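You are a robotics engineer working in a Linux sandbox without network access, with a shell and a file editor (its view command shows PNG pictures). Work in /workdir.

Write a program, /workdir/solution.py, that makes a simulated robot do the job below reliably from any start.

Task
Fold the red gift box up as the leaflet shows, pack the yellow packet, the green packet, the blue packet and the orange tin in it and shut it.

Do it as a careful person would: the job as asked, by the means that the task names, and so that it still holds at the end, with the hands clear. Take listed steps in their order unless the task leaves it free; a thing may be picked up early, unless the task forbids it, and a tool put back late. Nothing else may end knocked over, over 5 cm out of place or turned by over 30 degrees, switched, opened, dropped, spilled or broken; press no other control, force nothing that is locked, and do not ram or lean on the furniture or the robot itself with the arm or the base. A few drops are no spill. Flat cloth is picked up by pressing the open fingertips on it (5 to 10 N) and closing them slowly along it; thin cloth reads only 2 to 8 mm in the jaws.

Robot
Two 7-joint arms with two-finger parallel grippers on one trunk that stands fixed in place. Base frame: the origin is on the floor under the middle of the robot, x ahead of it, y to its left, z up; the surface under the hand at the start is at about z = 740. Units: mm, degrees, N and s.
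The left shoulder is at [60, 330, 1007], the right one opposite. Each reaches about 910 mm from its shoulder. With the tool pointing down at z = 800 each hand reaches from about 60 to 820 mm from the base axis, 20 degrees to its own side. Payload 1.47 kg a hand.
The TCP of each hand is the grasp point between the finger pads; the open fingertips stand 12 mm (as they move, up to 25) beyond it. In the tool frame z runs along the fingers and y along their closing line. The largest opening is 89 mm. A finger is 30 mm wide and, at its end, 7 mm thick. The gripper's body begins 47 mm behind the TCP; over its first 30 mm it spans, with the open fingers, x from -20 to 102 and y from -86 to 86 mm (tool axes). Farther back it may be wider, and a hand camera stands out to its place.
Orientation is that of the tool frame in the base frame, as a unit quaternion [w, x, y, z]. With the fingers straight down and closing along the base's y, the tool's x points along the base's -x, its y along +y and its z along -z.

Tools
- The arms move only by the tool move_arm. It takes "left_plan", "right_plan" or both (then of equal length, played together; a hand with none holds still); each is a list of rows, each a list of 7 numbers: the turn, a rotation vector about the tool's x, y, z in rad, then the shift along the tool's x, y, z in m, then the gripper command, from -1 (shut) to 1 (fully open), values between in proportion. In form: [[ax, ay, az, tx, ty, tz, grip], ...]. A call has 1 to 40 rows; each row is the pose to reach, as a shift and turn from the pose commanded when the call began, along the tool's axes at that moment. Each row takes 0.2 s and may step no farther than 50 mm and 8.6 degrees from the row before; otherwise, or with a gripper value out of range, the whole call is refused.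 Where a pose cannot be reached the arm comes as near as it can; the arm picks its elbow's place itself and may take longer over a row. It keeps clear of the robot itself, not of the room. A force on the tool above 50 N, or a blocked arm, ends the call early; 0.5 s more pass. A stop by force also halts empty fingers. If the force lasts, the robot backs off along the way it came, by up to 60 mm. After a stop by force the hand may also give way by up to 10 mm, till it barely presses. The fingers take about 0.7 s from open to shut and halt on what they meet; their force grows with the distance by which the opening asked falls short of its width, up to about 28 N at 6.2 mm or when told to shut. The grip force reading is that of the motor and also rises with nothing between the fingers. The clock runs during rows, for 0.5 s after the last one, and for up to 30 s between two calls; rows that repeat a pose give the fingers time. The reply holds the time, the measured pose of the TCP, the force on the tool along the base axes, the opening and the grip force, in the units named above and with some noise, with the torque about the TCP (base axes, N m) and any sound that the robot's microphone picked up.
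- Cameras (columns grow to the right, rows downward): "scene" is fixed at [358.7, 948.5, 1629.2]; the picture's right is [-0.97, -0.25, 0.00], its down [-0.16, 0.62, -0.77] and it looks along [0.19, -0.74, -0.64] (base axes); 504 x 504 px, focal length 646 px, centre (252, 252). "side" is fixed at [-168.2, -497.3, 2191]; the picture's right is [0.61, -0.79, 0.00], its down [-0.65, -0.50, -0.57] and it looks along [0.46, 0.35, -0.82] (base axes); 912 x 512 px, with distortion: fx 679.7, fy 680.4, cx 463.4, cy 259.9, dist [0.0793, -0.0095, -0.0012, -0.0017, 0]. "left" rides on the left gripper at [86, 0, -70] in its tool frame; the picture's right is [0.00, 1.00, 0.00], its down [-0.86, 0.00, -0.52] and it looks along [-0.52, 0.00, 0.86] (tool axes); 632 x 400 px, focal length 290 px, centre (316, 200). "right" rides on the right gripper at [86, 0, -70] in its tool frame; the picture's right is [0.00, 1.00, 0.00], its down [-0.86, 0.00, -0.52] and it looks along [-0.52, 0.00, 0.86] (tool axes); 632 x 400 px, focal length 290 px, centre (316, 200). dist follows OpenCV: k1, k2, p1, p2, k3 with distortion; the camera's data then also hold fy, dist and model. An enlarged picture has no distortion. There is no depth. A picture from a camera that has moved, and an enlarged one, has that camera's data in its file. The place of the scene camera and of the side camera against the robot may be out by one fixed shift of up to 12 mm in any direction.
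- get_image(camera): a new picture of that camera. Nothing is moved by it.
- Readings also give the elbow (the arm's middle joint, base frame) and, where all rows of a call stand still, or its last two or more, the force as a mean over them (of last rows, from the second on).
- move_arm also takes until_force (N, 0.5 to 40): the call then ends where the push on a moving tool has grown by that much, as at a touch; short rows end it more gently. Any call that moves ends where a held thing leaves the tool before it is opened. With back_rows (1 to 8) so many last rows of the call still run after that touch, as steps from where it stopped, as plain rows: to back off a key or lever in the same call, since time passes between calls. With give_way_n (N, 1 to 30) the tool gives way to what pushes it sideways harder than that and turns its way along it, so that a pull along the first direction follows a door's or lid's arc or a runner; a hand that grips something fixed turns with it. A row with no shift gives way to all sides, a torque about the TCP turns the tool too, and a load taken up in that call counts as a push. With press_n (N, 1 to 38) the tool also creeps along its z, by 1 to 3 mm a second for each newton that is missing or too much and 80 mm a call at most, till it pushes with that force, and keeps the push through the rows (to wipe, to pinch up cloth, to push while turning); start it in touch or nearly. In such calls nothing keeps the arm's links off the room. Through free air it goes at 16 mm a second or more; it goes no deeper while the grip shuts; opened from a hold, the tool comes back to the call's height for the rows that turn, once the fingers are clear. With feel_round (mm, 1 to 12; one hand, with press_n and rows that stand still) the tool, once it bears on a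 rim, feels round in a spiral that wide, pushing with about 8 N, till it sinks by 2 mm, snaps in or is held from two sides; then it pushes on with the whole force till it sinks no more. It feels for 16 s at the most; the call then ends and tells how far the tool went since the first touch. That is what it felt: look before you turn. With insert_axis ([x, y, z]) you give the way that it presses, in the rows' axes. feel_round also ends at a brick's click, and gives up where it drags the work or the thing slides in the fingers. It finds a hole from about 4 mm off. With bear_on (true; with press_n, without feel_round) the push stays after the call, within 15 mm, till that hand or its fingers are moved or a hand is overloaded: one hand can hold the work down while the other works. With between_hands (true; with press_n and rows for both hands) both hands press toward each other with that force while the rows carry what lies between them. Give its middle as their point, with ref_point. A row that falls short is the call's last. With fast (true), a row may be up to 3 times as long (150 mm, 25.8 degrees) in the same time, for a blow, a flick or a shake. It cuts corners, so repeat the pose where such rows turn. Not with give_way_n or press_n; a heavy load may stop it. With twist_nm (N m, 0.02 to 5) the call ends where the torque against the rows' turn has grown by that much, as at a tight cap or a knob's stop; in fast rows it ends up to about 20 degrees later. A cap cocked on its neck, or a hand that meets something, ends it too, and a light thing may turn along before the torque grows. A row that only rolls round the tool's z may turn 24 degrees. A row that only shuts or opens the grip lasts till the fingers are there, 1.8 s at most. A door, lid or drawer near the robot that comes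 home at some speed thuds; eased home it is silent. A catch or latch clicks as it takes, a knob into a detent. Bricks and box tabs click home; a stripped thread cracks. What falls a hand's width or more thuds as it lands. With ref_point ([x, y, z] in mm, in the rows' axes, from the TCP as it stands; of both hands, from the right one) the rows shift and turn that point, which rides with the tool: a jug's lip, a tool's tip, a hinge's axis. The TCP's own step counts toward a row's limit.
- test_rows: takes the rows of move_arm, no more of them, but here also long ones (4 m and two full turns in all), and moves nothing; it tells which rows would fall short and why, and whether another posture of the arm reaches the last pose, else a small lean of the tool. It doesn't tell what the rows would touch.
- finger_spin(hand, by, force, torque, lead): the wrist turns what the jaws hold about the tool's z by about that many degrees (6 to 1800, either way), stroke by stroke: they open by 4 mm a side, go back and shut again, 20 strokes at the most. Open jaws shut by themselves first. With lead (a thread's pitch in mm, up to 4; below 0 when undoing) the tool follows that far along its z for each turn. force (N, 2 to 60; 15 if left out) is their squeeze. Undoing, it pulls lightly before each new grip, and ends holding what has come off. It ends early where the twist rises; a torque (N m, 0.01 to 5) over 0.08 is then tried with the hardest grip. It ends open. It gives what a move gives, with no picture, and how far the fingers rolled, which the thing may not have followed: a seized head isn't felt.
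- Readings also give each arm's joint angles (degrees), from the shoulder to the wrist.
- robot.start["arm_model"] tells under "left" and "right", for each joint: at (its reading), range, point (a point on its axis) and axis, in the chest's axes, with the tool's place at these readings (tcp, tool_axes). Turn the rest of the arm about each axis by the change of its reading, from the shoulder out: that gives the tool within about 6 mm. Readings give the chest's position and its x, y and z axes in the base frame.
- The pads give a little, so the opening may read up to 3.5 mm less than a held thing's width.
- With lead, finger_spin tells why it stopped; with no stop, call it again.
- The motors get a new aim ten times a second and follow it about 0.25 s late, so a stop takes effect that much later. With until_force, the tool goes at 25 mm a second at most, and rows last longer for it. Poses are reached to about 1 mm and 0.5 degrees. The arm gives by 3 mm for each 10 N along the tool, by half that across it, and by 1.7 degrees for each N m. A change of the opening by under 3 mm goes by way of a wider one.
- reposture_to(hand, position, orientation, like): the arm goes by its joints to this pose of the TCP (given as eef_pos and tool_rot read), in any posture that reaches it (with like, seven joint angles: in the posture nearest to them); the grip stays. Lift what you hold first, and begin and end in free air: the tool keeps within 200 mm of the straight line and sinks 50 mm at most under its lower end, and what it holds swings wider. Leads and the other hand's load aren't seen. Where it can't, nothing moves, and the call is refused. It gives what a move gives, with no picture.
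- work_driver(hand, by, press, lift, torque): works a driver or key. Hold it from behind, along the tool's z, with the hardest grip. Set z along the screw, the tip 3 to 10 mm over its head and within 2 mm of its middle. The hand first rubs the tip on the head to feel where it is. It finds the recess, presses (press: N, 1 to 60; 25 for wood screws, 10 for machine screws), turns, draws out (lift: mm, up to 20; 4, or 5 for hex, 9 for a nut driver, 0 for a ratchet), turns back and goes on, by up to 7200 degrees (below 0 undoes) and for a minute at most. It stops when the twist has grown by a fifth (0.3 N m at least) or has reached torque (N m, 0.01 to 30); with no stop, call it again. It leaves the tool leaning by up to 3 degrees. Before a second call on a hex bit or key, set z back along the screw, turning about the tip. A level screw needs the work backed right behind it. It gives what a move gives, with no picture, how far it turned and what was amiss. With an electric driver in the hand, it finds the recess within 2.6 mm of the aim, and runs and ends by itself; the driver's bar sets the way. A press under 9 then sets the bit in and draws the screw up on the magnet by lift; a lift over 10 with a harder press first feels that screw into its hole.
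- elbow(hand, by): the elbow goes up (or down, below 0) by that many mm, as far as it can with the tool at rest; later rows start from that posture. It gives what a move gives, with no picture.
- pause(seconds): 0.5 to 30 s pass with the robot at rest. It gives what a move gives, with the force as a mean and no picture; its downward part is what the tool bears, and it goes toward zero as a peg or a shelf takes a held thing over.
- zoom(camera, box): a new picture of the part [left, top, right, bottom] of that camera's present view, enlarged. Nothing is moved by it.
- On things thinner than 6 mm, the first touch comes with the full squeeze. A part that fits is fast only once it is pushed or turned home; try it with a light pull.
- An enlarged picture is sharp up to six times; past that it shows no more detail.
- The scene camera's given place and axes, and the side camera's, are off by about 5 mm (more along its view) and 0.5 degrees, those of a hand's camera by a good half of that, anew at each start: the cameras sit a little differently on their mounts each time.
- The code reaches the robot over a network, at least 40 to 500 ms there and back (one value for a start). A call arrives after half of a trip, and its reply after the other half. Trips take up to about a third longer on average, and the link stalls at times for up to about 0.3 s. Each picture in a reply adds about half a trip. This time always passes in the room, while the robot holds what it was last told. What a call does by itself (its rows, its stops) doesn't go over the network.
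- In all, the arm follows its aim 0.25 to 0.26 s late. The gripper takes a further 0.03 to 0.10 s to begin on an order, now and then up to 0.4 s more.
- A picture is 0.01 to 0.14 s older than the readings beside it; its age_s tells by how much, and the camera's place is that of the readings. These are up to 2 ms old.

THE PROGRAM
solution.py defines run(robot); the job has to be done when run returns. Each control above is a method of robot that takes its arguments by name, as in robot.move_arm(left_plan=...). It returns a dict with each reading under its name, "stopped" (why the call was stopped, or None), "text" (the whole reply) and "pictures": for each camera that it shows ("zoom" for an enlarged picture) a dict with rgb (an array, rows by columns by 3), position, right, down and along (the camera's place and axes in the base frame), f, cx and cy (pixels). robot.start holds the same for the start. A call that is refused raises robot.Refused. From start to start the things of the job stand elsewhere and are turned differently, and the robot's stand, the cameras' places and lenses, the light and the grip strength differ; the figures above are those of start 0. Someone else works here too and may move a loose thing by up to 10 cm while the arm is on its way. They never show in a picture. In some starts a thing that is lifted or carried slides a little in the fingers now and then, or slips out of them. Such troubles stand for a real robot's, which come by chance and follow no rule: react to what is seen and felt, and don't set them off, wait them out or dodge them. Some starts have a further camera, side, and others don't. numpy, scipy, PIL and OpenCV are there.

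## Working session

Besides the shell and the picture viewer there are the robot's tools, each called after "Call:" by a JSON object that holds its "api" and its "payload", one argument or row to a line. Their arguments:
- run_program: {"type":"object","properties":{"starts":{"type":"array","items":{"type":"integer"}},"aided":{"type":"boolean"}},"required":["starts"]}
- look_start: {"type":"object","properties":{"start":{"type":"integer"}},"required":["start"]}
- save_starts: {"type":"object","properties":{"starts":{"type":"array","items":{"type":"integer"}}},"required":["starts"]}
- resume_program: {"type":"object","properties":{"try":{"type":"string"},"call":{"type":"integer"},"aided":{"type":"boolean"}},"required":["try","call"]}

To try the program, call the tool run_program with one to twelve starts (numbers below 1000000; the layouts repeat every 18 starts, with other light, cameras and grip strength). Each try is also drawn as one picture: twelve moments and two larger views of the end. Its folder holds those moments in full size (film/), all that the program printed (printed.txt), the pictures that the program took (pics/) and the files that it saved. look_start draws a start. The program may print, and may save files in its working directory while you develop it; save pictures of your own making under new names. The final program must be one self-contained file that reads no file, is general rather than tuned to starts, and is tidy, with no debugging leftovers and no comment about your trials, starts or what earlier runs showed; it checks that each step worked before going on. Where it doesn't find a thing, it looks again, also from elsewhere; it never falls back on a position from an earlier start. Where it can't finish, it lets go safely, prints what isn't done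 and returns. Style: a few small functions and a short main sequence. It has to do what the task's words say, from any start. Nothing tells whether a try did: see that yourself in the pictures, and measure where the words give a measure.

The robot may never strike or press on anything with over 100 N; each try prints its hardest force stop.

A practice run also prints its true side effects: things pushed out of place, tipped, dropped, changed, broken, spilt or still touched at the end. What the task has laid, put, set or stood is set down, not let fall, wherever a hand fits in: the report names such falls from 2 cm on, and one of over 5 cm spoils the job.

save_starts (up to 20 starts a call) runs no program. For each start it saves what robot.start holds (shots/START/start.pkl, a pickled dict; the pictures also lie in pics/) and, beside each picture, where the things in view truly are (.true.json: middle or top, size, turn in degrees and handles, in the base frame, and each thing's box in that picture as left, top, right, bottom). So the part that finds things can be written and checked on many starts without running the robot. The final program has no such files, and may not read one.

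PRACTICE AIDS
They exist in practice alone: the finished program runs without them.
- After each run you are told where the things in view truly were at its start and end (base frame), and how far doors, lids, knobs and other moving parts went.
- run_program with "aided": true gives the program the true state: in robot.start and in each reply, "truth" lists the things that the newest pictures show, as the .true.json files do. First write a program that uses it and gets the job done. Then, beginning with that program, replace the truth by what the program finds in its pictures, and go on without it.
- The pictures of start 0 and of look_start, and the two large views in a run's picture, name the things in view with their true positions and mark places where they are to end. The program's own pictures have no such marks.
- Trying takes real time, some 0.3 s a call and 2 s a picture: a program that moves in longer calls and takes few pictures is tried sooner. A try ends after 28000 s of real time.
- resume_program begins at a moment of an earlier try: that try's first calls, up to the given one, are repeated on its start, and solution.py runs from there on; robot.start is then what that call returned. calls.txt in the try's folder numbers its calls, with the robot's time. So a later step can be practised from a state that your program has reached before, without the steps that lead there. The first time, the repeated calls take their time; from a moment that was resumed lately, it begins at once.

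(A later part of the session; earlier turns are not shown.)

Call:
{"api": "run_program", "payload": {
  "starts": [2,14,4,17,3,5],
  "aided": true
}}

```text
start 2: the program ran to its end; ended at 941 s after 403 calls; force stops 0; side effects: none; picture: runs/067_start2/film.png
truly, at the start (base frame, mm): red gift box middle [432.0, 28.0, 741.0], turned -12.0 degrees; yellow packet middle [390.0, -224.0, 749.0], turned -88.0 degrees; red gift box inside top [432.0, 30.0, 743.0], turned -12.0 degrees; green packet middle [532.0, -227.0, 749.0], turned -60.0 degrees; blue packet middle [652.0, -226.0, 749.0], turned -25.0 degrees; orange tin middle [664.0, -83.0, 749.0], turned 107.0 degrees; riser stem middle [584.0, -335.0, 822.0], turned 90.0 degrees; herb basket middle [469.0, -325.0, 767.0], turned 90.0 degrees; red gift box back wall middle [450.0, 120.0, 741.0], turned to -0.0 degrees (shut 90.0, open 0.0); red gift box right back ear middle [574.0, 94.0, 741.0], turned to 0.0 degrees (shut 90.0, open 0.0); red gift box lid middle [468.0, 207.0, 741.0], turned to -0.0 degrees (shut 90.0, open 0.0); red gift box right side middle [555.0, 3.0, 741.0], turned to 0.0 degrees (shut 90.0, open 0.0); red gift box left back ear middle [327.0, 145.0, 741.0], turned to 0.0 degrees (shut 90.0, open 0.0); red gift box left side middle [308.0, 53.0, 741.0], turned to 0.0 degrees (shut 90.0, open 0.0); red gift box front wall middle [413.0, -64.0, 741.0], turned to -0.0 degrees (shut 90.0, open 0.0); red gift box right lid wing middle [582.0, 186.0, 741.0], turned to 0.0 degrees (shut 90.0, open 0.0)
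truly, at the end (base frame, mm): red gift box middle [420.0, 94.0, 741.0], turned -89.0 degrees; yellow packet middle [457.0, 92.0, 752.0], turned 91.0 degrees; red gift box inside top [422.0, 94.0, 743.0], turned -89.0 degrees; green packet middle [421.0, 156.0, 752.0], turned 0.0 degrees; blue packet middle [423.0, 27.0, 752.0], turned 1.0 degrees; orange tin middle [399.0, 94.0, 752.0], turned -173.0 degrees; red gift box left lid wing middle [423.0, 190.0, 772.0], turned to 92.8 degrees (shut 90.0, open 0.0); red gift box right lid wing middle [426.0, -2.0, 772.0], turned to 94.0 degrees (shut 90.0, open 0.0); red gift box left side middle [419.0, 195.0, 766.0], turned to 89.5 degrees (shut 90.0, open 0.0); red gift box right side middle [422.0, -8.0, 766.0], turned to 89.5 degrees (shut 90.0, open 0.0); red gift box left back ear middle [485.0, 169.0, 766.0], turned to 89.4 degrees (shut 90.0, open 0.0); red gift box left front ear middle [354.0, 165.0, 766.0], turned to 89.6 degrees (shut 90.0, open 0.0); red gift box right back ear middle [487.0, 20.0, 766.0], turned to 89.4 degrees (shut 90.0, open 0.0); red gift box right front ear middle [355.0, 20.0, 766.0], turned to 89.6 degrees (shut 90.0, open 0.0); red gift box lid middle [427.0, 94.0, 790.0], turned to 92.6 degrees (shut 90.0, open 0.0); red gift box wall top middle [354.0, 93.0, 791.0], turned to 84.0 degrees (shut 90.0, open 0.0)
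truly, parts that move: red gift box back wall turns from 90 (shut) to 0 (open) degrees: -0 at the start, -1.7 to 70.8 on the way, 16.1 at the end; red gift box right back ear turns from 90 (shut) to 0 (open) degrees: 0 at the start, -1 to 152.4 on the way, 89.4 at the end; red gift box lid turns from 90 (shut) to 0 (open) degrees: -0 at the start, -0.5 to 92.7 on the way, 92.6 at the end; red gift box right side turns from 90 (shut) to 0 (open) degrees: 0 at the start, -0.1 to 134.7 on the way, 89.5 at the end; red gift box left back ear turns from 90 (shut) to 0 (open) degrees: 0 at the start, -2.4 to 151.9 on the way, 89.4 at the end; red gift box left side turns from 90 (shut) to 0 (open) degrees: 0 at the start, 0 to 135.6 on the way, 89.5 at the end; red gift box front wall turns from 90 (shut) to 0 (open) degrees: -0 at the start, -0.2 to 90.8 on the way, 89.4 at the end; red gift box right lid wing turns from 90 (shut) to 0 (open) degrees: 0 at the start, 0 to 161 on the way, 94 at the end

start 14: the program ran to its end; ended at 969 s after 425 calls; force stops 0; side effects: none; picture: runs/067_start14/film.png
truly, at the start (base frame, mm): red gift box middle [549.0, 96.0, 741.0], turned 52.0 degrees; yellow packet middle [672.0, -139.0, 749.0], turned 165.0 degrees; red gift box inside top [548.0, 97.0, 743.0], turned 52.0 degrees; green packet middle [343.0, -189.0, 749.0], turned 71.0 degrees; blue packet middle [662.0, -255.0, 749.0], turned 103.0 degrees; orange tin middle [450.0, -116.0, 749.0], turned 90.0 degrees; red gift box back wall middle [475.0, 154.0, 741.0], turned to -0.0 degrees (shut 90.0, open 0.0); red gift box lid middle [406.0, 209.0, 741.0], turned to -0.0 degrees (shut 90.0, open 0.0); red gift box left back ear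 middle [398.0, 55.0, 741.0], turned to 0.0 degrees (shut 90.0, open 0.0); red gift box left lid wing middle [332.0, 120.0, 741.0], turned to 0.0 degrees (shut 90.0, open 0.0); red gift box lid flap middle [340.0, 261.0, 741.0], turned to 0.0 degrees (shut 90.0, open 0.0); red gift box right lid wing middle [475.0, 301.0, 741.0], turned to 0.0 degrees (shut 90.0, open 0.0); red gift box right back ear middle [554.0, 252.0, 741.0], turned to 0.0 degrees (shut 90.0, open 0.0); red gift box left side middle [471.0, -3.0, 741.0], turned to 0.0 degrees (shut 90.0, open 0.0); herb basket middle [469.0, -325.0, 767.0], turned 90.0 degrees; spreader disc middle [364.0, -330.0, 748.0], turned 90.0 degrees
truly, at the end (base frame, mm): red gift box middle [425.0, 95.0, 741.0], turned -89.0 degrees; yellow packet middle [462.0, 96.0, 752.0], turned -89.0 degrees; red gift box inside top [427.0, 95.0, 743.0], turned -89.0 degrees; green packet middle [425.0, 159.0, 752.0], turned -179.0 degrees; blue packet middle [428.0, 28.0, 752.0], turned -179.0 degrees; orange tin middle [406.0, 94.0, 752.0], turned -150.0 degrees; red gift box left lid wing middle [427.0, 192.0, 769.0], turned to 91.4 degrees (shut 90.0, open 0.0); red gift box left side middle [424.0, 197.0, 766.0], turned to 89.5 degrees (shut 90.0, open 0.0); red gift box right lid wing middle [430.0, -1.0, 769.0], turned to 92.6 degrees (shut 90.0, open 0.0); red gift box right side middle [427.0, -7.0, 766.0], turned to 89.5 degrees (shut 90.0, open 0.0); red gift box left back ear middle [490.0, 170.0, 766.0], turned to 89.6 degrees (shut 90.0, open 0.0); red gift box left front ear middle [358.0, 166.0, 766.0], turned to 89.6 degrees (shut 90.0, open 0.0); red gift box right back ear middle [493.0, 22.0, 766.0], turned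 to 89.6 degrees (shut 90.0, open 0.0); red gift box right front ear middle [361.0, 22.0, 766.0], turned to 89.6 degrees (shut 90.0, open 0.0); red gift box lid middle [431.0, 95.0, 787.0], turned to 93.0 degrees (shut 90.0, open 0.0); red gift box wall top middle [359.0, 94.0, 791.0], turned to 84.4 degrees (shut 90.0, open 0.0)
truly, parts that move: red gift box back wall turns from 90 (shut) to 0 (open) degrees: -0 at the start, -1.6 to 71.2 on the way, 16.6 at the end; red gift box lid turns from 90 (shut) to 0 (open) degrees: -0 at the start, -0.5 to 93 on the way, 93 at the end; red gift box left back ear turns from 90 (shut) to 0 (open) degrees: 0 at the start, -1.6 to 150.8 on the way, 89.6 at the end; red gift box left lid wing turns from 90 (shut) to 0 (open) degrees: 0 at the start, -0.1 to 156.8 on the way, 91.4 at the end; red gift box lid flap turns from 90 (shut) to 0 (open) degrees: 0 at the start, 0 to 134.8 on the way, 87.1 at the end; red gift box right lid wing turns from 90 (shut) to 0 (open) degrees: 0 at the start, -0.2 to 158.9 on the way, 92.6 at the end; red gift box right back ear turns from 90 (shut) to 0 (open) degrees: 0 at the start, -3.7 to 151.3 on the way, 89.6 at the end; red gift box left side turns from 90 (shut) to 0 (open) degrees: 0 at the start, 0 to 135.1 on the way, 89.5 at the end

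start 4: the program ran to its end; ended at 521 s after 268 calls; force stops 3, the hardest at 60 N; side effects: none; picture: runs/067_start4/film.png
truly, at the start (base frame, mm): red gift box middle [481.0, 223.0, 741.0], turned -85.0 degrees; yellow packet middle [459.0, -12.0, 749.0], turned 104.0 degrees; red gift box inside top [483.0, 223.0, 743.0], turned -85.0 degrees; green packet middle [567.0, -30.0, 749.0], turned -92.0 degrees; blue packet middle [657.0, -52.0, 749.0], turned -76.0 degrees; orange tin middle [755.0, 28.0, 749.0], turned -158.0 degrees; red gift box front wall middle [388.0, 215.0, 741.0], turned to -0.0 degrees (shut 90.0, open 0.0); red gift box wall top middle [360.0, 213.0, 741.0], turned to -0.0 degrees (shut 90.0, open 0.0); red gift box left front ear middle [377.0, 341.0, 741.0], turned to -0.0 degrees (shut 90.0, open 0.0); red gift box inner wall middle [333.0, 211.0, 741.0], turned to -0.0 degrees (shut 90.0, open 0.0); red gift box left side middle [471.0, 349.0, 741.0], turned to 0.0 degrees (shut 90.0, open 0.0); red gift box back wall middle [575.0, 230.0, 741.0], turned to -0.0 degrees (shut 90.0, open 0.0); red gift box right front ear middle [397.0, 90.0, 741.0], turned to -0.0 degrees (shut 90.0, open 0.0); red gift box right side middle [492.0, 97.0, 741.0], turned to 0.0 degrees (shut 90.0, open 0.0); red gift box left back ear middle [564.0, 356.0, 741.0], turned to 0.0 degrees (shut 90.0, open 0.0); spreader disc middle [464.0, -130.0, 748.0], turned 90.0 degrees
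truly, at the end (base frame, mm): red gift box middle [404.0, 185.0, 742.0], turned -82.0 degrees; yellow packet middle [459.0, -12.0, 749.0], turned 104.0 degrees; red gift box inside top [405.0, 185.0, 743.0], turned -82.0 degrees; green packet middle [567.0, -30.0, 749.0], turned -92.0 degrees; blue packet middle [657.0, -52.0, 749.0], turned -76.0 degrees; orange tin middle [755.0, 28.0, 749.0], turned -158.0 degrees; red gift box left side middle [389.0, 290.0, 766.0], turned to 81.0 degrees (shut 90.0, open 0.0); red gift box right side middle [419.0, 81.0, 766.0], turned to 81.1 degrees (shut 90.0, open 0.0); red gift box left front ear middle [325.0, 251.0, 770.0], turned to 84.4 degrees (shut 90.0, open 0.0); red gift box right front ear middle [346.0, 100.0, 770.0], turned to 83.8 degrees (shut 90.0, open 0.0); red gift box left back ear middle [481.0, 303.0, 766.0], turned to -0.8 degrees (shut 90.0, open 0.0); red gift box right back ear middle [511.0, 94.0, 766.0], turned to -0.0 degrees (shut 90.0, open 0.0); red gift box inner wall middle [329.0, 175.0, 794.0], turned to 70.3 degrees (shut 90.0, open 0.0); spreader disc middle [464.0, -130.0, 748.0], turned 90.0 degrees; red gift box wall top middle [306.0, 171.0, 784.0], turned to 39.9 degrees (shut 90.0, open 0.0); herb basket middle [569.0, -125.0, 767.0], turned 90.0 degrees
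truly, parts that move: red gift box front wall turns from 90 (shut) to 0 (open) degrees: -0 at the start, -0.1 to 91.7 on the way, 52.6 at the end; red gift box wall top turns from 90 (shut) to 0 (open) degrees: -0 at the start, -0.1 to 71.6 on the way, 39.9 at the end; red gift box left front ear turns from 90 (shut) to 0 (open) degrees: -0 at the start, -3.1 to 146.4 on the way, 84.4 at the end; red gift box inner wall turns from 90 (shut) to 0 (open) degrees: -0 at the start, -0 to 123.6 on the way, 70.3 at the end; red gift box left side turns from 90 (shut) to 0 (open) degrees: 0 at the start, 0 to 136 on the way, 81 at the end; red gift box back wall turns from 90 (shut) to 0 (open) degrees: -0 at the start, -1.3 to 0.3 on the way, -0 at the end; red gift box right front ear turns from 90 (shut) to 0 (open) degrees: -0 at the start, -0 to 146.3 on the way, 83.8 at the end; red gift box right side turns from 90 (shut) to 0 (open) degrees: 0 at the start, 0 to 133.3 on the way, 81.1 at the end
Stopped: the front wall is not locked. Not done: fold the tray, fold the back wall and the lid, pack the goods, shut the box.

start 17: the program ran to its end; ended at 1016 s after 464 calls; force stops 1, the hardest at 53 N; side effects: none; picture: runs/067_start17/film.png
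truly, at the start (base frame, mm): red gift box middle [489.0, 142.0, 741.0], turned 28.0 degrees; yellow packet middle [603.0, -162.0, 749.0], turned -1.0 degrees; red gift box inside top [489.0, 143.0, 743.0], turned 28.0 degrees; green packet middle [494.0, -134.0, 749.0], turned -122.0 degrees; blue packet middle [739.0, -23.0, 749.0], turned 71.0 degrees; orange tin middle [700.0, -130.0, 749.0], turned 161.0 degrees; herb basket middle [519.0, -275.0, 767.0], turned 90.0 degrees; spreader disc middle [414.0, -280.0, 748.0], turned 90.0 degrees; red gift box back wall middle [445.0, 224.0, 741.0], turned to -0.0 degrees (shut 90.0, open 0.0); red gift box left front ear middle [423.0, -1.0, 741.0], turned to -0.0 degrees (shut 90.0, open 0.0); red gift box lid middle [403.0, 302.0, 741.0], turned to -0.0 degrees (shut 90.0, open 0.0); red gift box left back ear middle [334.0, 164.0, 741.0], turned to 0.0 degrees (shut 90.0, open 0.0); red gift box left lid wing middle [300.0, 250.0, 741.0], turned to 0.0 degrees (shut 90.0, open 0.0); riser stem middle [634.0, -285.0, 822.0], turned 90.0 degrees; red gift box left side middle [378.0, 82.0, 741.0], turned to 0.0 degrees (shut 90.0, open 0.0); red tea plaque middle [384.0, -390.0, 766.0], turned -90.0 degrees
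truly, at the end (base frame, mm): red gift box middle [418.0, 120.0, 741.0], turned -89.0 degrees; yellow packet middle [456.0, 119.0, 752.0], turned 90.0 degrees; red gift box inside top [420.0, 120.0, 743.0], turned -89.0 degrees; green packet middle [417.0, 182.0, 752.0], turned -178.0 degrees; blue packet middle [423.0, 49.0, 752.0], turned -178.0 degrees; orange tin middle [399.0, 119.0, 752.0], turned -34.0 degrees; red gift box left lid wing middle [421.0, 217.0, 769.0], turned to 89.0 degrees (shut 90.0, open 0.0); red gift box left side middle [416.0, 221.0, 766.0], turned to 89.8 degrees (shut 90.0, open 0.0); red gift box right lid wing middle [426.0, 24.0, 769.0], turned to 92.2 degrees (shut 90.0, open 0.0); red gift box right side middle [421.0, 18.0, 766.0], turned to 89.8 degrees (shut 90.0, open 0.0); red gift box left back ear middle [482.0, 196.0, 766.0], turned to 89.5 degrees (shut 90.0, open 0.0); red gift box left front ear middle [351.0, 191.0, 766.0], turned to 89.6 degrees (shut 90.0, open 0.0); red gift box right front ear middle [354.0, 46.0, 766.0], turned to 89.6 degrees (shut 90.0, open 0.0); red gift box right back ear middle [486.0, 47.0, 766.0], turned to 89.5 degrees (shut 90.0, open 0.0); red gift box lid middle [425.0, 120.0, 787.0], turned to 95.3 degrees (shut 90.0, open 0.0); red gift box wall top middle [352.0, 118.0, 791.0], turned to 83.6 degrees (shut 90.0, open 0.0)
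truly, parts that move: red gift box back wall turns from 90 (shut) to 0 (open) degrees: -0 at the start, -1.6 to 70.9 on the way, 15.3 at the end; red gift box left front ear turns from 90 (shut) to 0 (open) degrees: -0 at the start, -3.8 to 150.3 on the way, 89.6 at the end; red gift box lid turns from 90 (shut) to 0 (open) degrees: -0 at the start, -0.5 to 95.3 on the way, 95.3 at the end; red gift box left back ear turns from 90 (shut) to 0 (open) degrees: 0 at the start, -3.8 to 152.7 on the way, 89.5 at the end; red gift box left lid wing turns from 90 (shut) to 0 (open) degrees: 0 at the start, -0.1 to 153.1 on the way, 89 at the end; red gift box left side turns from 90 (shut) to 0 (open) degrees: 0 at the start, 0 to 136.4 on the way, 89.8 at the end; red gift box inner wall turns from 90 (shut) to 0 (open) degrees: -0 at the start, -0 to 123.5 on the way, 95.5 at the end; red gift box lid flap turns from 90 (shut) to 0 (open) degrees: 0 at the start, 0 to 135 on the way, 84.4 at the end

start 3: the program ran to its end; ended at 465 s after 259 calls; force stops 2, the hardest at 58 N; side effects: none; picture: runs/067_start3/film.png
truly, at the start (base frame, mm): red gift box middle [555.0, 78.0, 741.0], turned -87.0 degrees; yellow packet middle [477.0, -179.0, 749.0], turned 141.0 degrees; red gift box inside top [556.0, 79.0, 743.0], turned -87.0 degrees; green packet middle [658.0, -131.0, 749.0], turned -136.0 degrees; blue packet middle [372.0, -101.0, 749.0], turned -69.0 degrees; orange tin middle [794.0, -156.0, 749.0], turned 172.0 degrees; herb basket middle [519.0, -275.0, 767.0], turned 90.0 degrees; riser stem middle [634.0, -285.0, 822.0], turned 90.0 degrees; spreader disc middle [414.0, -280.0, 748.0], turned 90.0 degrees; red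 tea plaque middle [384.0, -390.0, 766.0], turned -90.0 degrees; brass gourd urn middle [536.0, -481.0, 814.0], turned -90.0 degrees; red gift box left front ear middle [453.0, 199.0, 741.0], turned to -0.0 degrees (shut 90.0, open 0.0); red gift box right front ear middle [466.0, -52.0, 741.0], turned to -0.0 degrees (shut 90.0, open 0.0); red gift box wall top middle [433.0, 72.0, 741.0], turned to -0.0 degrees (shut 90.0, open 0.0); red gift box front wall middle [461.0, 73.0, 741.0], turned to -0.0 degrees (shut 90.0, open 0.0); red gift box inner wall middle [406.0, 71.0, 741.0], turned to -0.0 degrees (shut 90.0, open 0.0)
truly, at the end (base frame, mm): red gift box middle [520.0, 82.0, 741.0], turned -89.0 degrees; yellow packet middle [477.0, -179.0, 749.0], turned 141.0 degrees; red gift box inside top [521.0, 82.0, 743.0], turned -89.0 degrees; green packet middle [658.0, -131.0, 749.0], turned -136.0 degrees; blue packet middle [372.0, -101.0, 749.0], turned -69.0 degrees; orange tin middle [794.0, -156.0, 749.0], turned 172.0 degrees; red gift box right side middle [522.0, -29.0, 764.0], turned to 68.2 degrees (shut 90.0, open 0.0); red gift box left side middle [517.0, 193.0, 764.0], turned to 68.1 degrees (shut 90.0, open 0.0); red gift box right front ear middle [453.0, -3.0, 775.0], turned to 85.8 degrees (shut 90.0, open 0.0); red gift box left front ear middle [450.0, 164.0, 775.0], turned to 85.7 degrees (shut 90.0, open 0.0); red gift box left back ear middle [611.0, 195.0, 764.0], turned to -1.1 degrees (shut 90.0, open 0.0); red gift box right back ear middle [615.0, -27.0, 764.0], turned to -0.2 degrees (shut 90.0, open 0.0); herb basket middle [519.0, -275.0, 767.0], turned 90.0 degrees; riser stem middle [634.0, -285.0, 822.0], turned 90.0 degrees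; red gift box inner wall middle [427.0, 80.0, 757.0], turned to 90.9 degrees (shut 90.0, open 0.0); red gift box left lid wing middle [703.0, 201.0, 742.0], turned to 0.4 degrees (shut 90.0, open 0.0)
truly, parts that move: red gift box left front ear turns from 90 (shut) to 0 (open) degrees: -0 at the start, -1.4 to 145.6 on the way, 85.7 at the end; red gift box right front ear turns from 90 (shut) to 0 (open) degrees: -0 at the start, -0.3 to 149.2 on the way, 85.8 at the end; red gift box wall top turns from 90 (shut) to 0 (open) degrees: -0 at the start, -0.1 to 98.3 on the way, 81.2 at the end; red gift box front wall turns from 90 (shut) to 0 (open) degrees: -0 at the start, -0.2 to 90.6 on the way, 11.8 at the end; red gift box inner wall turns from 90 (shut) to 0 (open) degrees: -0 at the start, -0 to 105.6 on the way, 90.9 at the end; red gift box right side turns from 90 (shut) to 0 (open) degrees: 0 at the start, 0 to 134.3 on the way, 68.2 at the end; red gift box right back ear turns from 90 (shut) to 0 (open) degrees: 0 at the start, -0.3 to 0.1 on the way, -0.2 at the end; red gift box left side turns from 90 (shut) to 0 (open) degrees: 0 at the start, 0 to 135 on the way, 68.1 at the end
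Stopped: the front wall is not locked. Not done: fold the tray, fold the back wall and the lid, pack the goods, shut the box.

start 5: the program ran to its end; ended at 845 s after 402 calls; force stops 1, the hardest at 50 N; side effects: none; picture: runs/067_start5/film.png
truly, at the start (base frame, mm): red gift box middle [522.0, 22.0, 741.0], turned -71.0 degrees; yellow packet middle [602.0, -251.0, 749.0], turned -153.0 degrees; red gift box inside top [524.0, 22.0, 743.0], turned -71.0 degrees; green packet middle [444.0, -214.0, 749.0], turned 119.0 degrees; blue packet middle [797.0, -242.0, 749.0], turned 29.0 degrees; orange tin middle [741.0, -157.0, 749.0], turned 169.0 degrees; red gift box left side middle [482.0, 141.0, 741.0], turned to 0.0 degrees (shut 90.0, open 0.0); red gift box left front ear middle [392.0, 111.0, 741.0], turned to -0.0 degrees (shut 90.0, open 0.0); spreader disc middle [414.0, -330.0, 748.0], turned 90.0 degrees; red gift box right front ear middle [473.0, -128.0, 741.0], turned to -0.0 degrees (shut 90.0, open 0.0); herb basket middle [519.0, -325.0, 767.0], turned 90.0 degrees; red gift box left back ear middle [570.0, 171.0, 741.0], turned to 0.0 degrees (shut 90.0, open 0.0); red gift box front wall middle [433.0, -8.0, 741.0], turned to -0.0 degrees (shut 90.0, open 0.0); red gift box wall top middle [407.0, -17.0, 741.0], turned to -0.0 degrees (shut 90.0, open 0.0); red gift box inner wall middle [381.0, -26.0, 741.0], turned to -0.0 degrees (shut 90.0, open 0.0); red tea plaque middle [384.0, -440.0, 766.0], turned -90.0 degrees
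truly, at the end (base frame, mm): red gift box middle [424.0, 97.0, 741.0], turned -89.0 degrees; yellow packet middle [462.0, 97.0, 752.0], turned 91.0 degrees; red gift box inside top [426.0, 97.0, 743.0], turned -89.0 degrees; green packet middle [425.0, 162.0, 752.0], turned -179.0 degrees; blue packet middle [419.0, 32.0, 752.0], turned 3.0 degrees; orange tin middle [405.0, 94.0, 752.0], turned -24.0 degrees; red gift box left lid wing middle [427.0, 194.0, 772.0], turned to 89.3 degrees (shut 90.0, open 0.0); red gift box right lid wing middle [430.0, 1.0, 772.0], turned to 91.4 degrees (shut 90.0, open 0.0); red gift box left side middle [422.0, 199.0, 766.0], turned to 89.5 degrees (shut 90.0, open 0.0); red gift box right side middle [426.0, -5.0, 766.0], turned to 89.5 degrees (shut 90.0, open 0.0); red gift box left back ear middle [489.0, 172.0, 766.0], turned to 89.4 degrees (shut 90.0, open 0.0); red gift box left front ear middle [357.0, 169.0, 766.0], turned to 89.6 degrees (shut 90.0, open 0.0); red gift box right back ear middle [491.0, 24.0, 766.0], turned to 89.4 degrees (shut 90.0, open 0.0); red gift box right front ear middle [359.0, 24.0, 766.0], turned to 89.6 degrees (shut 90.0, open 0.0); red gift box lid middle [431.0, 97.0, 791.0], turned to 92.3 degrees (shut 90.0, open 0.0); red gift box wall top middle [358.0, 96.0, 791.0], turned to 85.7 degrees (shut 90.0, open 0.0)
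truly, parts that move: red gift box left side turns from 90 (shut) to 0 (open) degrees: 0 at the start, 0 to 134.9 on the way, 89.5 at the end; red gift box left front ear turns from 90 (shut) to 0 (open) degrees: -0 at the start, -1.2 to 148 on the way, 89.6 at the end; red gift box right front ear turns from 90 (shut) to 0 (open) degrees: -0 at the start, -2.5 to 146.8 on the way, 89.6 at the end; red gift box left back ear turns from 90 (shut) to 0 (open) degrees: 0 at the start, -1.2 to 151.2 on the way, 89.4 at the end; red gift box front wall turns from 90 (shut) to 0 (open) degrees: -0 at the start, -0.1 to 90.6 on the way, 89.4 at the end; red gift box wall top turns from 90 (shut) to 0 (open) degrees: -0 at the start, -0.1 to 97.5 on the way, 85.7 at the end; red gift box inner wall turns from 90 (shut) to 0 (open) degrees: -0 at the start, -0 to 109.2 on the way, 93.4 at the end; red gift box right side turns from 90 (shut) to 0 (open) degrees: 0 at the start, 0 to 135.6 on the way, 89.5 at the end
```

```bash
cd /workdir; tools/lk 067 'FAIL|END|!!' 150
```

```text
== 067_start14
!! #172 bear_down:655<press_ridge heard: click, click
!! #323 carry:1219<put_in stopped in row 9 (right hand): the held thing left the tool; the commanded pose is now the measured one
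END L=93 RLW=93 RBE=90 LLW=91 LBE=90 LS=90 LFE=90 RS=90 RFE=90 WT=84
== 067_start17
!! #167 lock_front:826<fold_tray heard: click, click
!! #429 shut_lid:1071<again stopped in row 9 (left hand): the force on the tool passed its limit at 53 N (the readings are from after the stop); the c
END LFE=90 L=95 LLW=89 LBE=90 RLW=92 RBE=90 RS=90 RFE=90 WT=84 LS=90
== 067_start2
!! #147 bear_down:655<press_ridge heard: click, click
END LLW=93 RFE=90 L=93 LBE=89 WT=84 LFE=90 RLW=94 RBE=89 RS=90 LS=90
== 067_start3
!! #125 squeeze_front:794<lock_front stopped in row 4 (right hand): the held thing left the tool; the commanded pose is now the measured one
!! #164 squeeze_front:794<lock_front stopped in row 3 (right hand): the force on the tool passed its limit at 58 N (the readings are from after the st
!! #165 squeeze_front:795<lock_front stopped in row 8 (right hand): the force on the tool passed its limit at 56 N (the readings are from after the st
!! #172 bear_down:655<press_ridge stopped in row 3 (right hand): the held thing left the tool; the commanded pose is now the measured one
FAILED the front wall is not locked
END RFE=86 RS=68 LFE=86 LS=68 IW=91
== 067_start4
!! #168 squeeze_front:795<lock_front stopped in row 3 (right hand): the arm was blocked; the commanded pose is now the measured one
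!! #169 squeeze_front:797<lock_front stopped in row 1 (right hand): the held thing left the tool; the commanded pose is now the measured one
!! #204 squeeze_front:795<lock_front stopped in row 3 (right hand): the arm was blocked; the commanded pose is now the measured one
!! #205 squeeze_front:797<lock_front stopped in row 1 (right hand): the held thing left the tool; the commanded pose is now the measured one
!! #206 squeeze_front:797<lock_front stopped in row 7 (right hand): the arm was blocked; the commanded pose is now the measured one
!! #239 squeeze_front:794<lock_front stopped in row 3 (right hand): the force on the tool passed its limit at 53 N (the readings are from after the st
!! #240 squeeze_front:795<lock_front stopped in row 10 (right hand): the force on the tool passed its limit at 57 N (the readings are from after the s
!! #241 squeeze_front:797<lock_front stopped in row 3 (right hand): the force on the tool passed its limit at 60 N (the readings are from after the st
FAILED the front wall is not locked
END WT=40 LFE=84 IW=70 LS=81 RFE=84 RS=81
== 067_start5
!! #131 squeeze_front:794<lock_front stopped in row 4 (right hand): the held thing left the tool; the commanded pose is now the measured one
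!! #146 bear_down:655<press_ridge heard: click, click
!! #155 bear_down:655<press_ridge stopped in row 4 (right hand): the force on the tool passed its limit at 50 N (the readings are from after the stop)
END RFE=90 LS=90 LFE=90 RS=90 WT=86 LBE=89 LLW=89 RBE=89 RLW=91 L=92
```

```bash
cd /workdir; grep -n "BW=" runs/067_start2/log.txt | cut -c1-200 | head -40; tail -12 runs/067_start2/log.txt | cut -c1-220
```

```text
155:  #200 t455 raise_back:922<fold_lid r(26 -75 24)F(-0 1 0)g10 BW=-2 box (-0.2 -4.6 -0.0) tilt20 
164:  #212 t487 park:462<let_go r(65 -67 120)F(-1 -0 -0)g36 BW=44 box (-1.2 -0.6 -0.0) 
168:LOOK #218 t498 fold_wings:979<fold_lid at (421 91 -90) q=0.83 err (-1.7 -0.2 0.1) back wall=44/44 lid=12/14 | RFE=90 LBE=88 IW=93 WT=88 FW=90 LFE=90 BW=44 RBE=88 RS=90 LS=90
176:LOOK #228 t517 sweep_wing:957<fold_wings at (422 94 -90) q=0.97 err (0.3 0.3 -0.2) back wall=68/70 lid=23/22 | L=22 LBE=88 IW=93 WT=86 BW=70 RBE=88 LS=90
188:LOOK #244 t560 sweep_wing:957<fold_wings at (422 92 -90) q=0.60 err (-0.5 1.0 -0.2) back wall=68/70 lid=24/22 | L=22 LBE=88 WT=86 BW=70 RLW=94 RBE=88 RS=90 LS=90
191:  #248 t573 sweep_wing:962<fold_wings l(-73 67 115)F(-5 -2 1)g0 r(44 86 154)F(4 3 0)g3 LLW=157 L=24 BW=67 box (2.5 2.0 -1.2) 
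192:  #250 t581 sweep_wing:964<fold_wings l(-148 67 116)F(-1 0 0)g0 LLW=93 L=22 BW=70 box (-0.6 -0.0 -0.2) 
200:  #259 t601 fold_wings:996<fold_lid l(-42 131 142)F(0 -1 2)g3 L=19 BW=53 box (-0.6 -1.0 -0.2) 
201:  #260 t603 fold_wings:998<fold_lid l(-42 133 142)F(0 1 -1)g56 L=14 BW=48 box (0.4 -3.0 -0.2) 
202:  #261 t605 fold_wings:999<fold_lid l(-42 192 196)F(-0 -0 0)g56 BW=46 box (0.4 -3.0 -0.2) 
208:LOOK #272 t631 fold_flap:1007<fold_lid at (419 90 -89) q=0.85 err (-1.9 0.9 -0.7) back wall=44/45 lid=13/14 | RFE=90 LBE=88 IW=94 WT=86 FW=90 LFE=90 BW=45 RBE=88 RS=89 LS=89
212:  #277 t646 fold_flap:1010<fold_lid l(-42 231 38)F(2 -1 2)g3 LF=135 L=10 BW=1 box (-1.9 0.9 -0.7) 
218:  #285 t665 park:462<let_go r(65 -66 120)F(0 -0 -1)g36 BW=16 box (-1.9 -0.1 -0.7) 
230:LOOK #299 t697 put_in:1239<pack at (420 91 -90) q=0.76 err (-0.8 -0.6 -0.3) | RFE=90 IW=95 WT=84 FW=89 BW=16 RLW=94 RBE=88 RS=89 LS=89
258:LOOK #332 t772 put_in:1239<pack at (420 92 -90) q=0.77 err (-0.3 -0.9 -0.3) | RFE=90 IW=95 WT=84 FW=89 BW=16 RLW=94 RBE=88 RS=89 LS=89
274:LOOK #349 t806 put_in:1239<pack at (420 92 -90) q=0.85 err (-0.2 -0.8 -0.3) | RFE=90 IW=95 WT=84 FW=89 BW=16 RLW=94 RBE=88 RS=89 LS=89
291:LOOK #367 t843 put_in:1239<pack at (420 92 -90) q=0.76 err (-0.5 -0.8 -0.4) | RFE=90 L=13 IW=95 WT=84 FW=89 BW=16 RLW=94 RBE=88 RS=89 LS=89
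  #387 t891 shut_lid:1060<again l(-50 252 60)F(0 1 0)g0 r(44 -72 49)F(7 -3 22)g0  box (-1.5 0.7 -0.7) 
  #388 t898 shut_lid:1061<again l(-50 -16 112)F(-1 1 1)g0 r(43 -72 49)F(7 -3 23)g0 L=58 box (-1.5 0.7 -0.7) 
  #389 t901 shut_lid:1064<again r(43 -73 51)F(4 -5 20)g0 LF=94 box (-1.5 0.7 -0.7) 
  #390 t904 shut_lid:1065<again l(-50 -32 80)F(0 1 2)g0 r(43 -72 51)F(4 -4 18)g0 LF=102 L=76 box (-2.5 0.7 0.3) 
  #391 t906 shut_lid:1070<again r(46 -73 91)F(0 0 -1)g0 LF=98 box (-2.5 0.7 0.3) 
  #392 t909 shut_lid:1071<again l(-50 -35 50)F(-1 -0 3)g0 LF=88 L=93 LBE=90 box (-2.5 0.7 0.3) 
  #394 t914 shut_lid:1073<again l(-50 -35 61)F(-0 0 -0)g0  box (-2.5 0.7 0.3) 
  #395 t916 shut_lid:1074<again l(-50 -86 151)F(-0 0 0)g0  box (-2.5 0.7 0.3) 
  #396 t917 shut_lid:1075<again r(45 -74 111)F(0 -1 -1)g0  box (-2.5 0.7 0.3) 
  #398 t920 park:462<measure_lid r(46 -74 120)F(-0 -0 0)g0 RBE=89 box (-2.5 0.7 0.3) 
LOOK #402 lid q=0.91 [420.7  93.2 -89.1  86.8  92.7] 92.6 16.1
END LLW=93 RFE=90 L=93 LBE=89 WT=84 LFE=90 RLW=94 RBE=89 RS=90 LS=90
```

View /workdir/runs/067_start2/film.png

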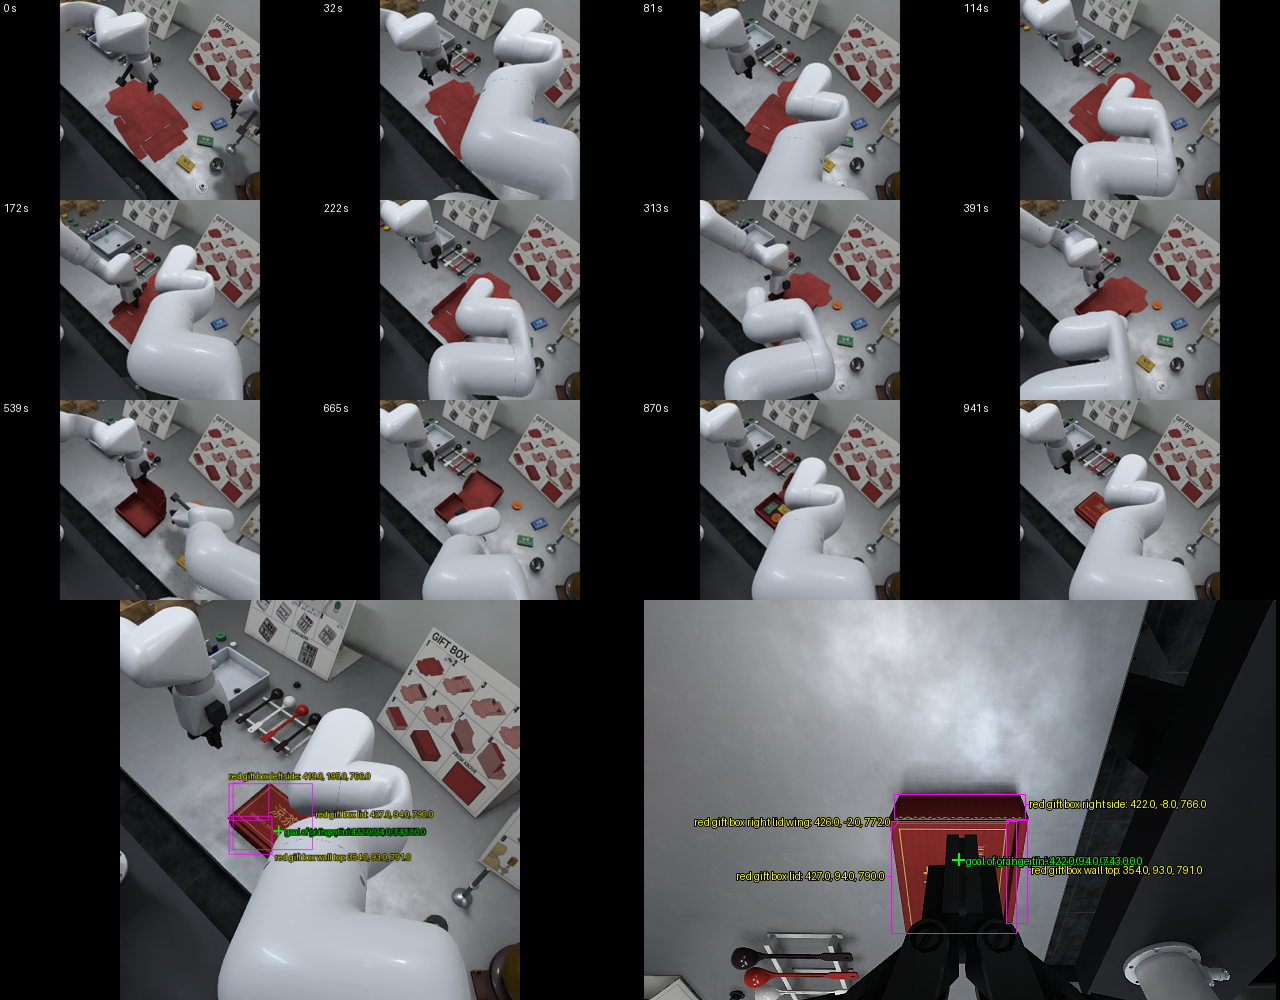

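```bash
cd /workdir; grep -n "lock_front" runs/067_start3/log.txt | head -1; NOBOX=1 tools/seg 067_start3 112 200 170
```

```text
78:  #109 t226 hold_floor:662<lock_front l(-62 25 14)F(-0 1 0)g0  box (-0.0 0.3 0.0) 
#112 bear_down:655 l(-62 26 5)F(-4 -5 33)g0 
#113 bear_down:655 l(-62 26 5)F(-2 2 31)g0 
LOOK #114 hold_floor:666 at (524 101 -89) q=0.94 err (0.0 -0.4 0.0) | RFE=86 RS=80 LFE=84 LS=80
#115 prise:695 l(-62 25 5)F(-1 1 31)g0 r(10 -138 26)F(0 -0 0)g85 
#116 prise:696 l(-62 25 5)F(-1 1 31)g0 r(10 -137 3)F(2 1 1)g85 
#117 prise:699 l(-62 25 5)F(-0 2 32)g0 r(10 -128 2)F(4 -11 7)g88 
#118 prise:704 l(-62 26 5)F(-0 2 32)g0 r(11 -126 16)F(2 -10 0)g87 IW=4 WT=5 FW=4
#119 prise:707 l(-62 26 5)F(-0 3 31)g0 r(10 -91 48)F(5 -8 9)g88 IW=17 WT=55 FW=-0
#120 prise:710 l(-62 26 5)F(-2 2 31)g0 r(11 -137 12)F(-1 -0 0)g85 IW=2 WT=24
#121 roll_front:780 l(-62 26 5)F(-1 3 31)g0 r(10 -137 61)F(1 -1 -0)g85 
#122 roll_front:781 l(-62 26 5)F(-1 1 32)g0 r(24 -190 9)F(-1 0 0)g0 
#123 roll_front:783 l(-62 26 5)F(-1 3 31)g0 r(26 -76 70)F(0 -1 3)g56 RFE=88 LFE=88 IW=10 WT=43 FW=83
#124 roll_front:785 l(-62 26 5)F(-1 3 31)g0 r(25 -52 31)F(2 -4 9)g34 RFE=93 RS=90 LFE=93 LS=90 IW=22 WT=98 FW=91
!! #125 squeeze_front:794 stopped in row 4 (right hand): the held thing left the tool; the commanded pose is now the measured one
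#125 squeeze_front:794 l(-62 26 5)F(-1 2 31)g0 r(25 -52 17)F(1 0 -0)g34 IW=46
#126 squeeze_front:795 l(-62 26 5)F(-1 2 31)g0 r(25 -59 17)F(4 3 13)g22 RFE=90 LFE=90 IW=64 WT=96 FW=89
#127 squeeze_front:797 l(-62 26 5)F(-0 1 31)g0 r(25 -59 17)F(6 1 13)g21 
#128 squeeze_front:797 l(-62 26 5)F(-1 2 32)g0 r(24 -59 17)F(5 0 13)g21 IW=65
#129 squeeze_front:797 l(-62 26 5)F(-2 2 31)g0 r(24 -60 17)F(3 7 10)g21 IW=67 WT=93
#130 squeeze_front:797 l(-62 25 5)F(-2 1 32)g0 r(24 -61 17)F(2 9 8)g20 IW=73 WT=90
#131 squeeze_front:797 l(-62 25 5)F(-1 -1 32)g0 r(24 -63 17)F(-0 9 9)g18 IW=80 WT=84
#132 squeeze_front:797 l(-61 24 5)F(-1 0 32)g0 r(24 -65 18)F(-2 12 6)g17 IW=84 WT=82
#133 squeeze_front:797 l(-61 23 5)F(0 -1 33)g0 r(23 -67 17)F(-2 14 8)g16 IW=90 WT=79
#134 squeeze_front:797 l(-61 23 5)F(1 -2 33)g0 r(23 -68 17)F(-2 12 8)g16 IW=92 WT=77
#135 squeeze_front:797 l(-61 23 5)F(0 -3 33)g0 r(23 -68 17)F(-2 12 9)g16 IW=94
#136 squeeze_front:800 l(-62 24 5)F(0 0 32)g0 r(24 -65 17)F(7 -8 3)g16 RS=88 LS=88 IW=96 WT=74
#137 press_ridge:805 l(-64 17 71)F(1 -0 -0)g0 IW=101 WT=72
#138 press_ridge:806 l(-73 -65 65)F(0 0 0)g0 IW=103
#139 press_ridge:807 l(-72 -65 59)F(0 -0 0)g0 
#140 bear_down:655 l(-71 -63 57)F(-5 -5 15)g0 IW=104 WT=70
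#141 bear_down:655 l(-71 -62 57)F(-8 -8 34)g0 r(23 -59 17)F(3 2 -0)g13 FW=90
#142 bear_down:655 l(-70 -64 57)F(1 -1 37)g0 
#143 lock_front:826 l(-70 -64 57)F(1 -2 37)g0 r(21 -60 18)F(0 -0 0)g33 
#144 press_ridge:805 l(-70 -64 57)F(1 -1 37)g0 r(22 -60 89)F(-0 -1 -0)g33 
#145 press_ridge:806 l(-70 -64 57)F(-0 -1 37)g0 r(61 -63 66)F(1 0 -0)g0 
#146 press_ridge:807 l(-71 -64 57)F(-1 -2 38)g0 r(62 -63 57)F(1 1 1)g0 
#147 bear_down:655 l(-71 -63 57)F(1 -0 36)g0 r(61 -62 56)F(6 -5 16)g0 IW=103 WT=72
#148 bear_down:655 l(-71 -63 57)F(-0 -0 36)g0 r(61 -62 56)F(9 -6 35)g0 
#149 bear_down:655 l(-71 -64 57)F(0 -3 37)g0 r(61 -62 56)F(2 -0 34)g0 
#150 lock_front:828 l(-72 -73 85)F(1 -0 -1)g0 r(67 -69 78)F(-0 0 -0)g0 
#151 park:462 l(-73 -74 119)F(1 -0 0)g0 
#153 park:462 r(68 -69 120)F(0 0 -1)g0 
LOOK #156 let_go:676 at (522 95 -90) q=0.99 err (0.2 -0.4 -0.1) front wall=88/89 | RFE=90 RS=88 LFE=90 LS=88 IW=102 WT=72 FW=89
#157 hold_floor:662 l(-62 25 16)F(-0 -0 -0)g0 
#158 hold_floor:663 l(-62 25 7)F(0 0 1)g0 
#159 bear_down:655 l(-62 25 5)F(-4 -3 17)g0 IW=67 WT=54 FW=79
#160 bear_down:655 l(-62 25 5)F(-3 -2 32)g0 RFE=86 LFE=84 LS=83 IW=60 WT=52 FW=51
#161 bear_down:655 l(-62 25 5)F(-1 2 32)g0 
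LOOK #162 hold_floor:666 at (523 96 -90) q=0.70 err (0.5 -1.0 0.2) | RFE=86 LFE=84 LS=83 IW=60 WT=52 FW=51
#163 lock_front:818 l(-62 24 5)F(-2 2 30)g0 r(25 -56 45)F(9 -12 28)g60 RFE=88 RS=90 LFE=88 LS=91 IW=46 WT=75 FW=46
!! #164 squeeze_front:794 stopped in row 3 (right hand): the force on the tool passed its limit at 58 N (the readings are from after the stop); the commanded pose is now 
#164 squeeze_front:794 r(24 -61 45)F(0 -0 3)g50 RFE=84 RS=88 LFE=84 LS=88 IW=56 WT=65 FW=40
!! #165 squeeze_front:795 stopped in row 8 (right hand): the force on the tool passed its limit at 56 N (the readings are from after the stop); the commanded pose is now 
#165 squeeze_front:795 l(-64 27 6)F(-1 1 3)g0 r(21 -64 46)F(1 -4 7)g18 RFE=87 RS=85 LS=86 IW=52 WT=70 FW=32
#166 squeeze_front:797 l(-63 27 6)F(-1 1 3)g0 r(20 -56 25)F(-3 5 18)g11 RS=80 LS=80 IW=98 WT=51 FW=-0
#167 squeeze_front:800 l(-63 27 6)F(0 2 3)g0 r(20 -52 23)F(0 -1 3)g11 IW=86 WT=69
#168 press_ridge:805 l(-63 27 89)F(-1 -0 -0)g0 r(20 -51 24)F(-2 -1 2)g10 
#169 press_ridge:806 l(-73 -59 66)F(-0 0 1)g0 IW=83
#170 press_ridge:807 l(-72 -61 45)F(-1 -1 -0)g0 r(21 -51 24)F(-1 -1 3)g10 WT=71
#171 bear_down:655 l(-65 -59 27)F(-3 -2 8)g0 IW=87
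!! #172 bear_down:655 stopped in row 3 (right hand): the held thing left the tool; the commanded pose is now the measured one
#172 bear_down:655 l(-63 -60 15)F(-1 1 2)g0 IW=95 WT=86
#173 bear_down:655 l(-59 -56 12)F(-5 -7 32)g0 LFE=87 WT=88
#174 lock_front:826 l(-59 -55 12)F(-6 -7 35)g0 r(20 -52 25)F(0 0 0)g27 
#175 press_ridge:805 l(-59 -55 12)F(-6 -7 34)g0 r(19 -54 90)F(-0 -1 -0)g27 
#176 press_ridge:806 l(-58 -55 12)F(-6 -7 34)g0 r(62 -60 65)F(-1 0 0)g0 WT=90
#177 press_ridge:807 l(-58 -55 12)F(-6 -7 35)g0 r(63 -60 45)F(-0 1 -1)g0 
#178 bear_down:655 l(-58 -55 12)F(-6 -7 35)g0 r(55 -59 22)F(0 -0 -0)g0 IW=93
#179 bear_down:655 l(-58 -55 12)F(-5 -5 33)g0 r(51 -57 10)F(9 -7 24)g0 RFE=90 WT=92
#180 bear_down:655 l(-58 -54 12)F(-6 -5 32)g0 r(51 -56 10)F(5 -5 34)g0 IW=91
#181 lock_front:828 l(-59 -62 40)F(-1 0 0)g0 r(57 -65 33)F(1 0 1)g0 RS=69 LFE=89 LS=68 WT=81 FW=12
#182 park:462 l(-60 -63 120)F(0 -1 -0)g0 
#184 park:462 r(57 -66 121)F(0 0 -0)g0 
LOOK #187 let_go:676 at (542 83 -91) q=0.81 err (-0.5 0.9 0.5) front wall=14/12 | RFE=90 RS=69 LFE=89 LS=68 IW=91 WT=81 FW=12
#188 hold_floor:662 l(-61 25 14)F(0 1 -0)g0 
#189 hold_floor:663 l(-61 25 7)F(1 0 1)g0 
#190 bear_down:655 l(-61 26 5)F(-4 -2 15)g0 
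#191 bear_down:655 l(-61 26 5)F(-3 -1 31)g0 
#192 bear_down:655 l(-61 26 5)F(-1 1 32)g0 
LOOK #193 hold_floor:666 at (542 83 -90) q=0.76 err (-0.6 1.1 0.4) | RFE=90 LFE=89 LS=67 IW=90 WT=80 FW=12
#194 roll_front:781 l(-61 26 5)F(-1 -1 32)g0 r(24 -189 12)F(0 -0 0)g0 
#195 roll_front:783 l(-61 26 5)F(-1 -0 32)g0 r(25 -76 68)F(1 0 -0)g55 RS=66
#196 roll_front:785 l(-61 26 5)F(-1 -1 32)g0 r(24 -55 24)F(-0 1 2)g33 RFE=89 LFE=88
#197 squeeze_front:794 l(-61 26 5)F(-1 1 31)g0 r(25 -55 8)F(0 1 4)g32 RFE=86 LFE=84 LS=66 IW=95 WT=89 FW=11
#198 squeeze_front:795 l(-61 26 5)F(-1 1 32)g0 r(25 -66 7)F(1 1 2)g0 IW=97 WT=87 FW=14
#199 squeeze_front:797 l(-61 26 5)F(-1 -0 31)g0 r(25 -66 7)F(0 2 2)g0 
#200 squeeze_front:800 l(-61 26 5)F(-1 -0 32)g0 r(25 -64 9)F(1 2 2)g8 
```

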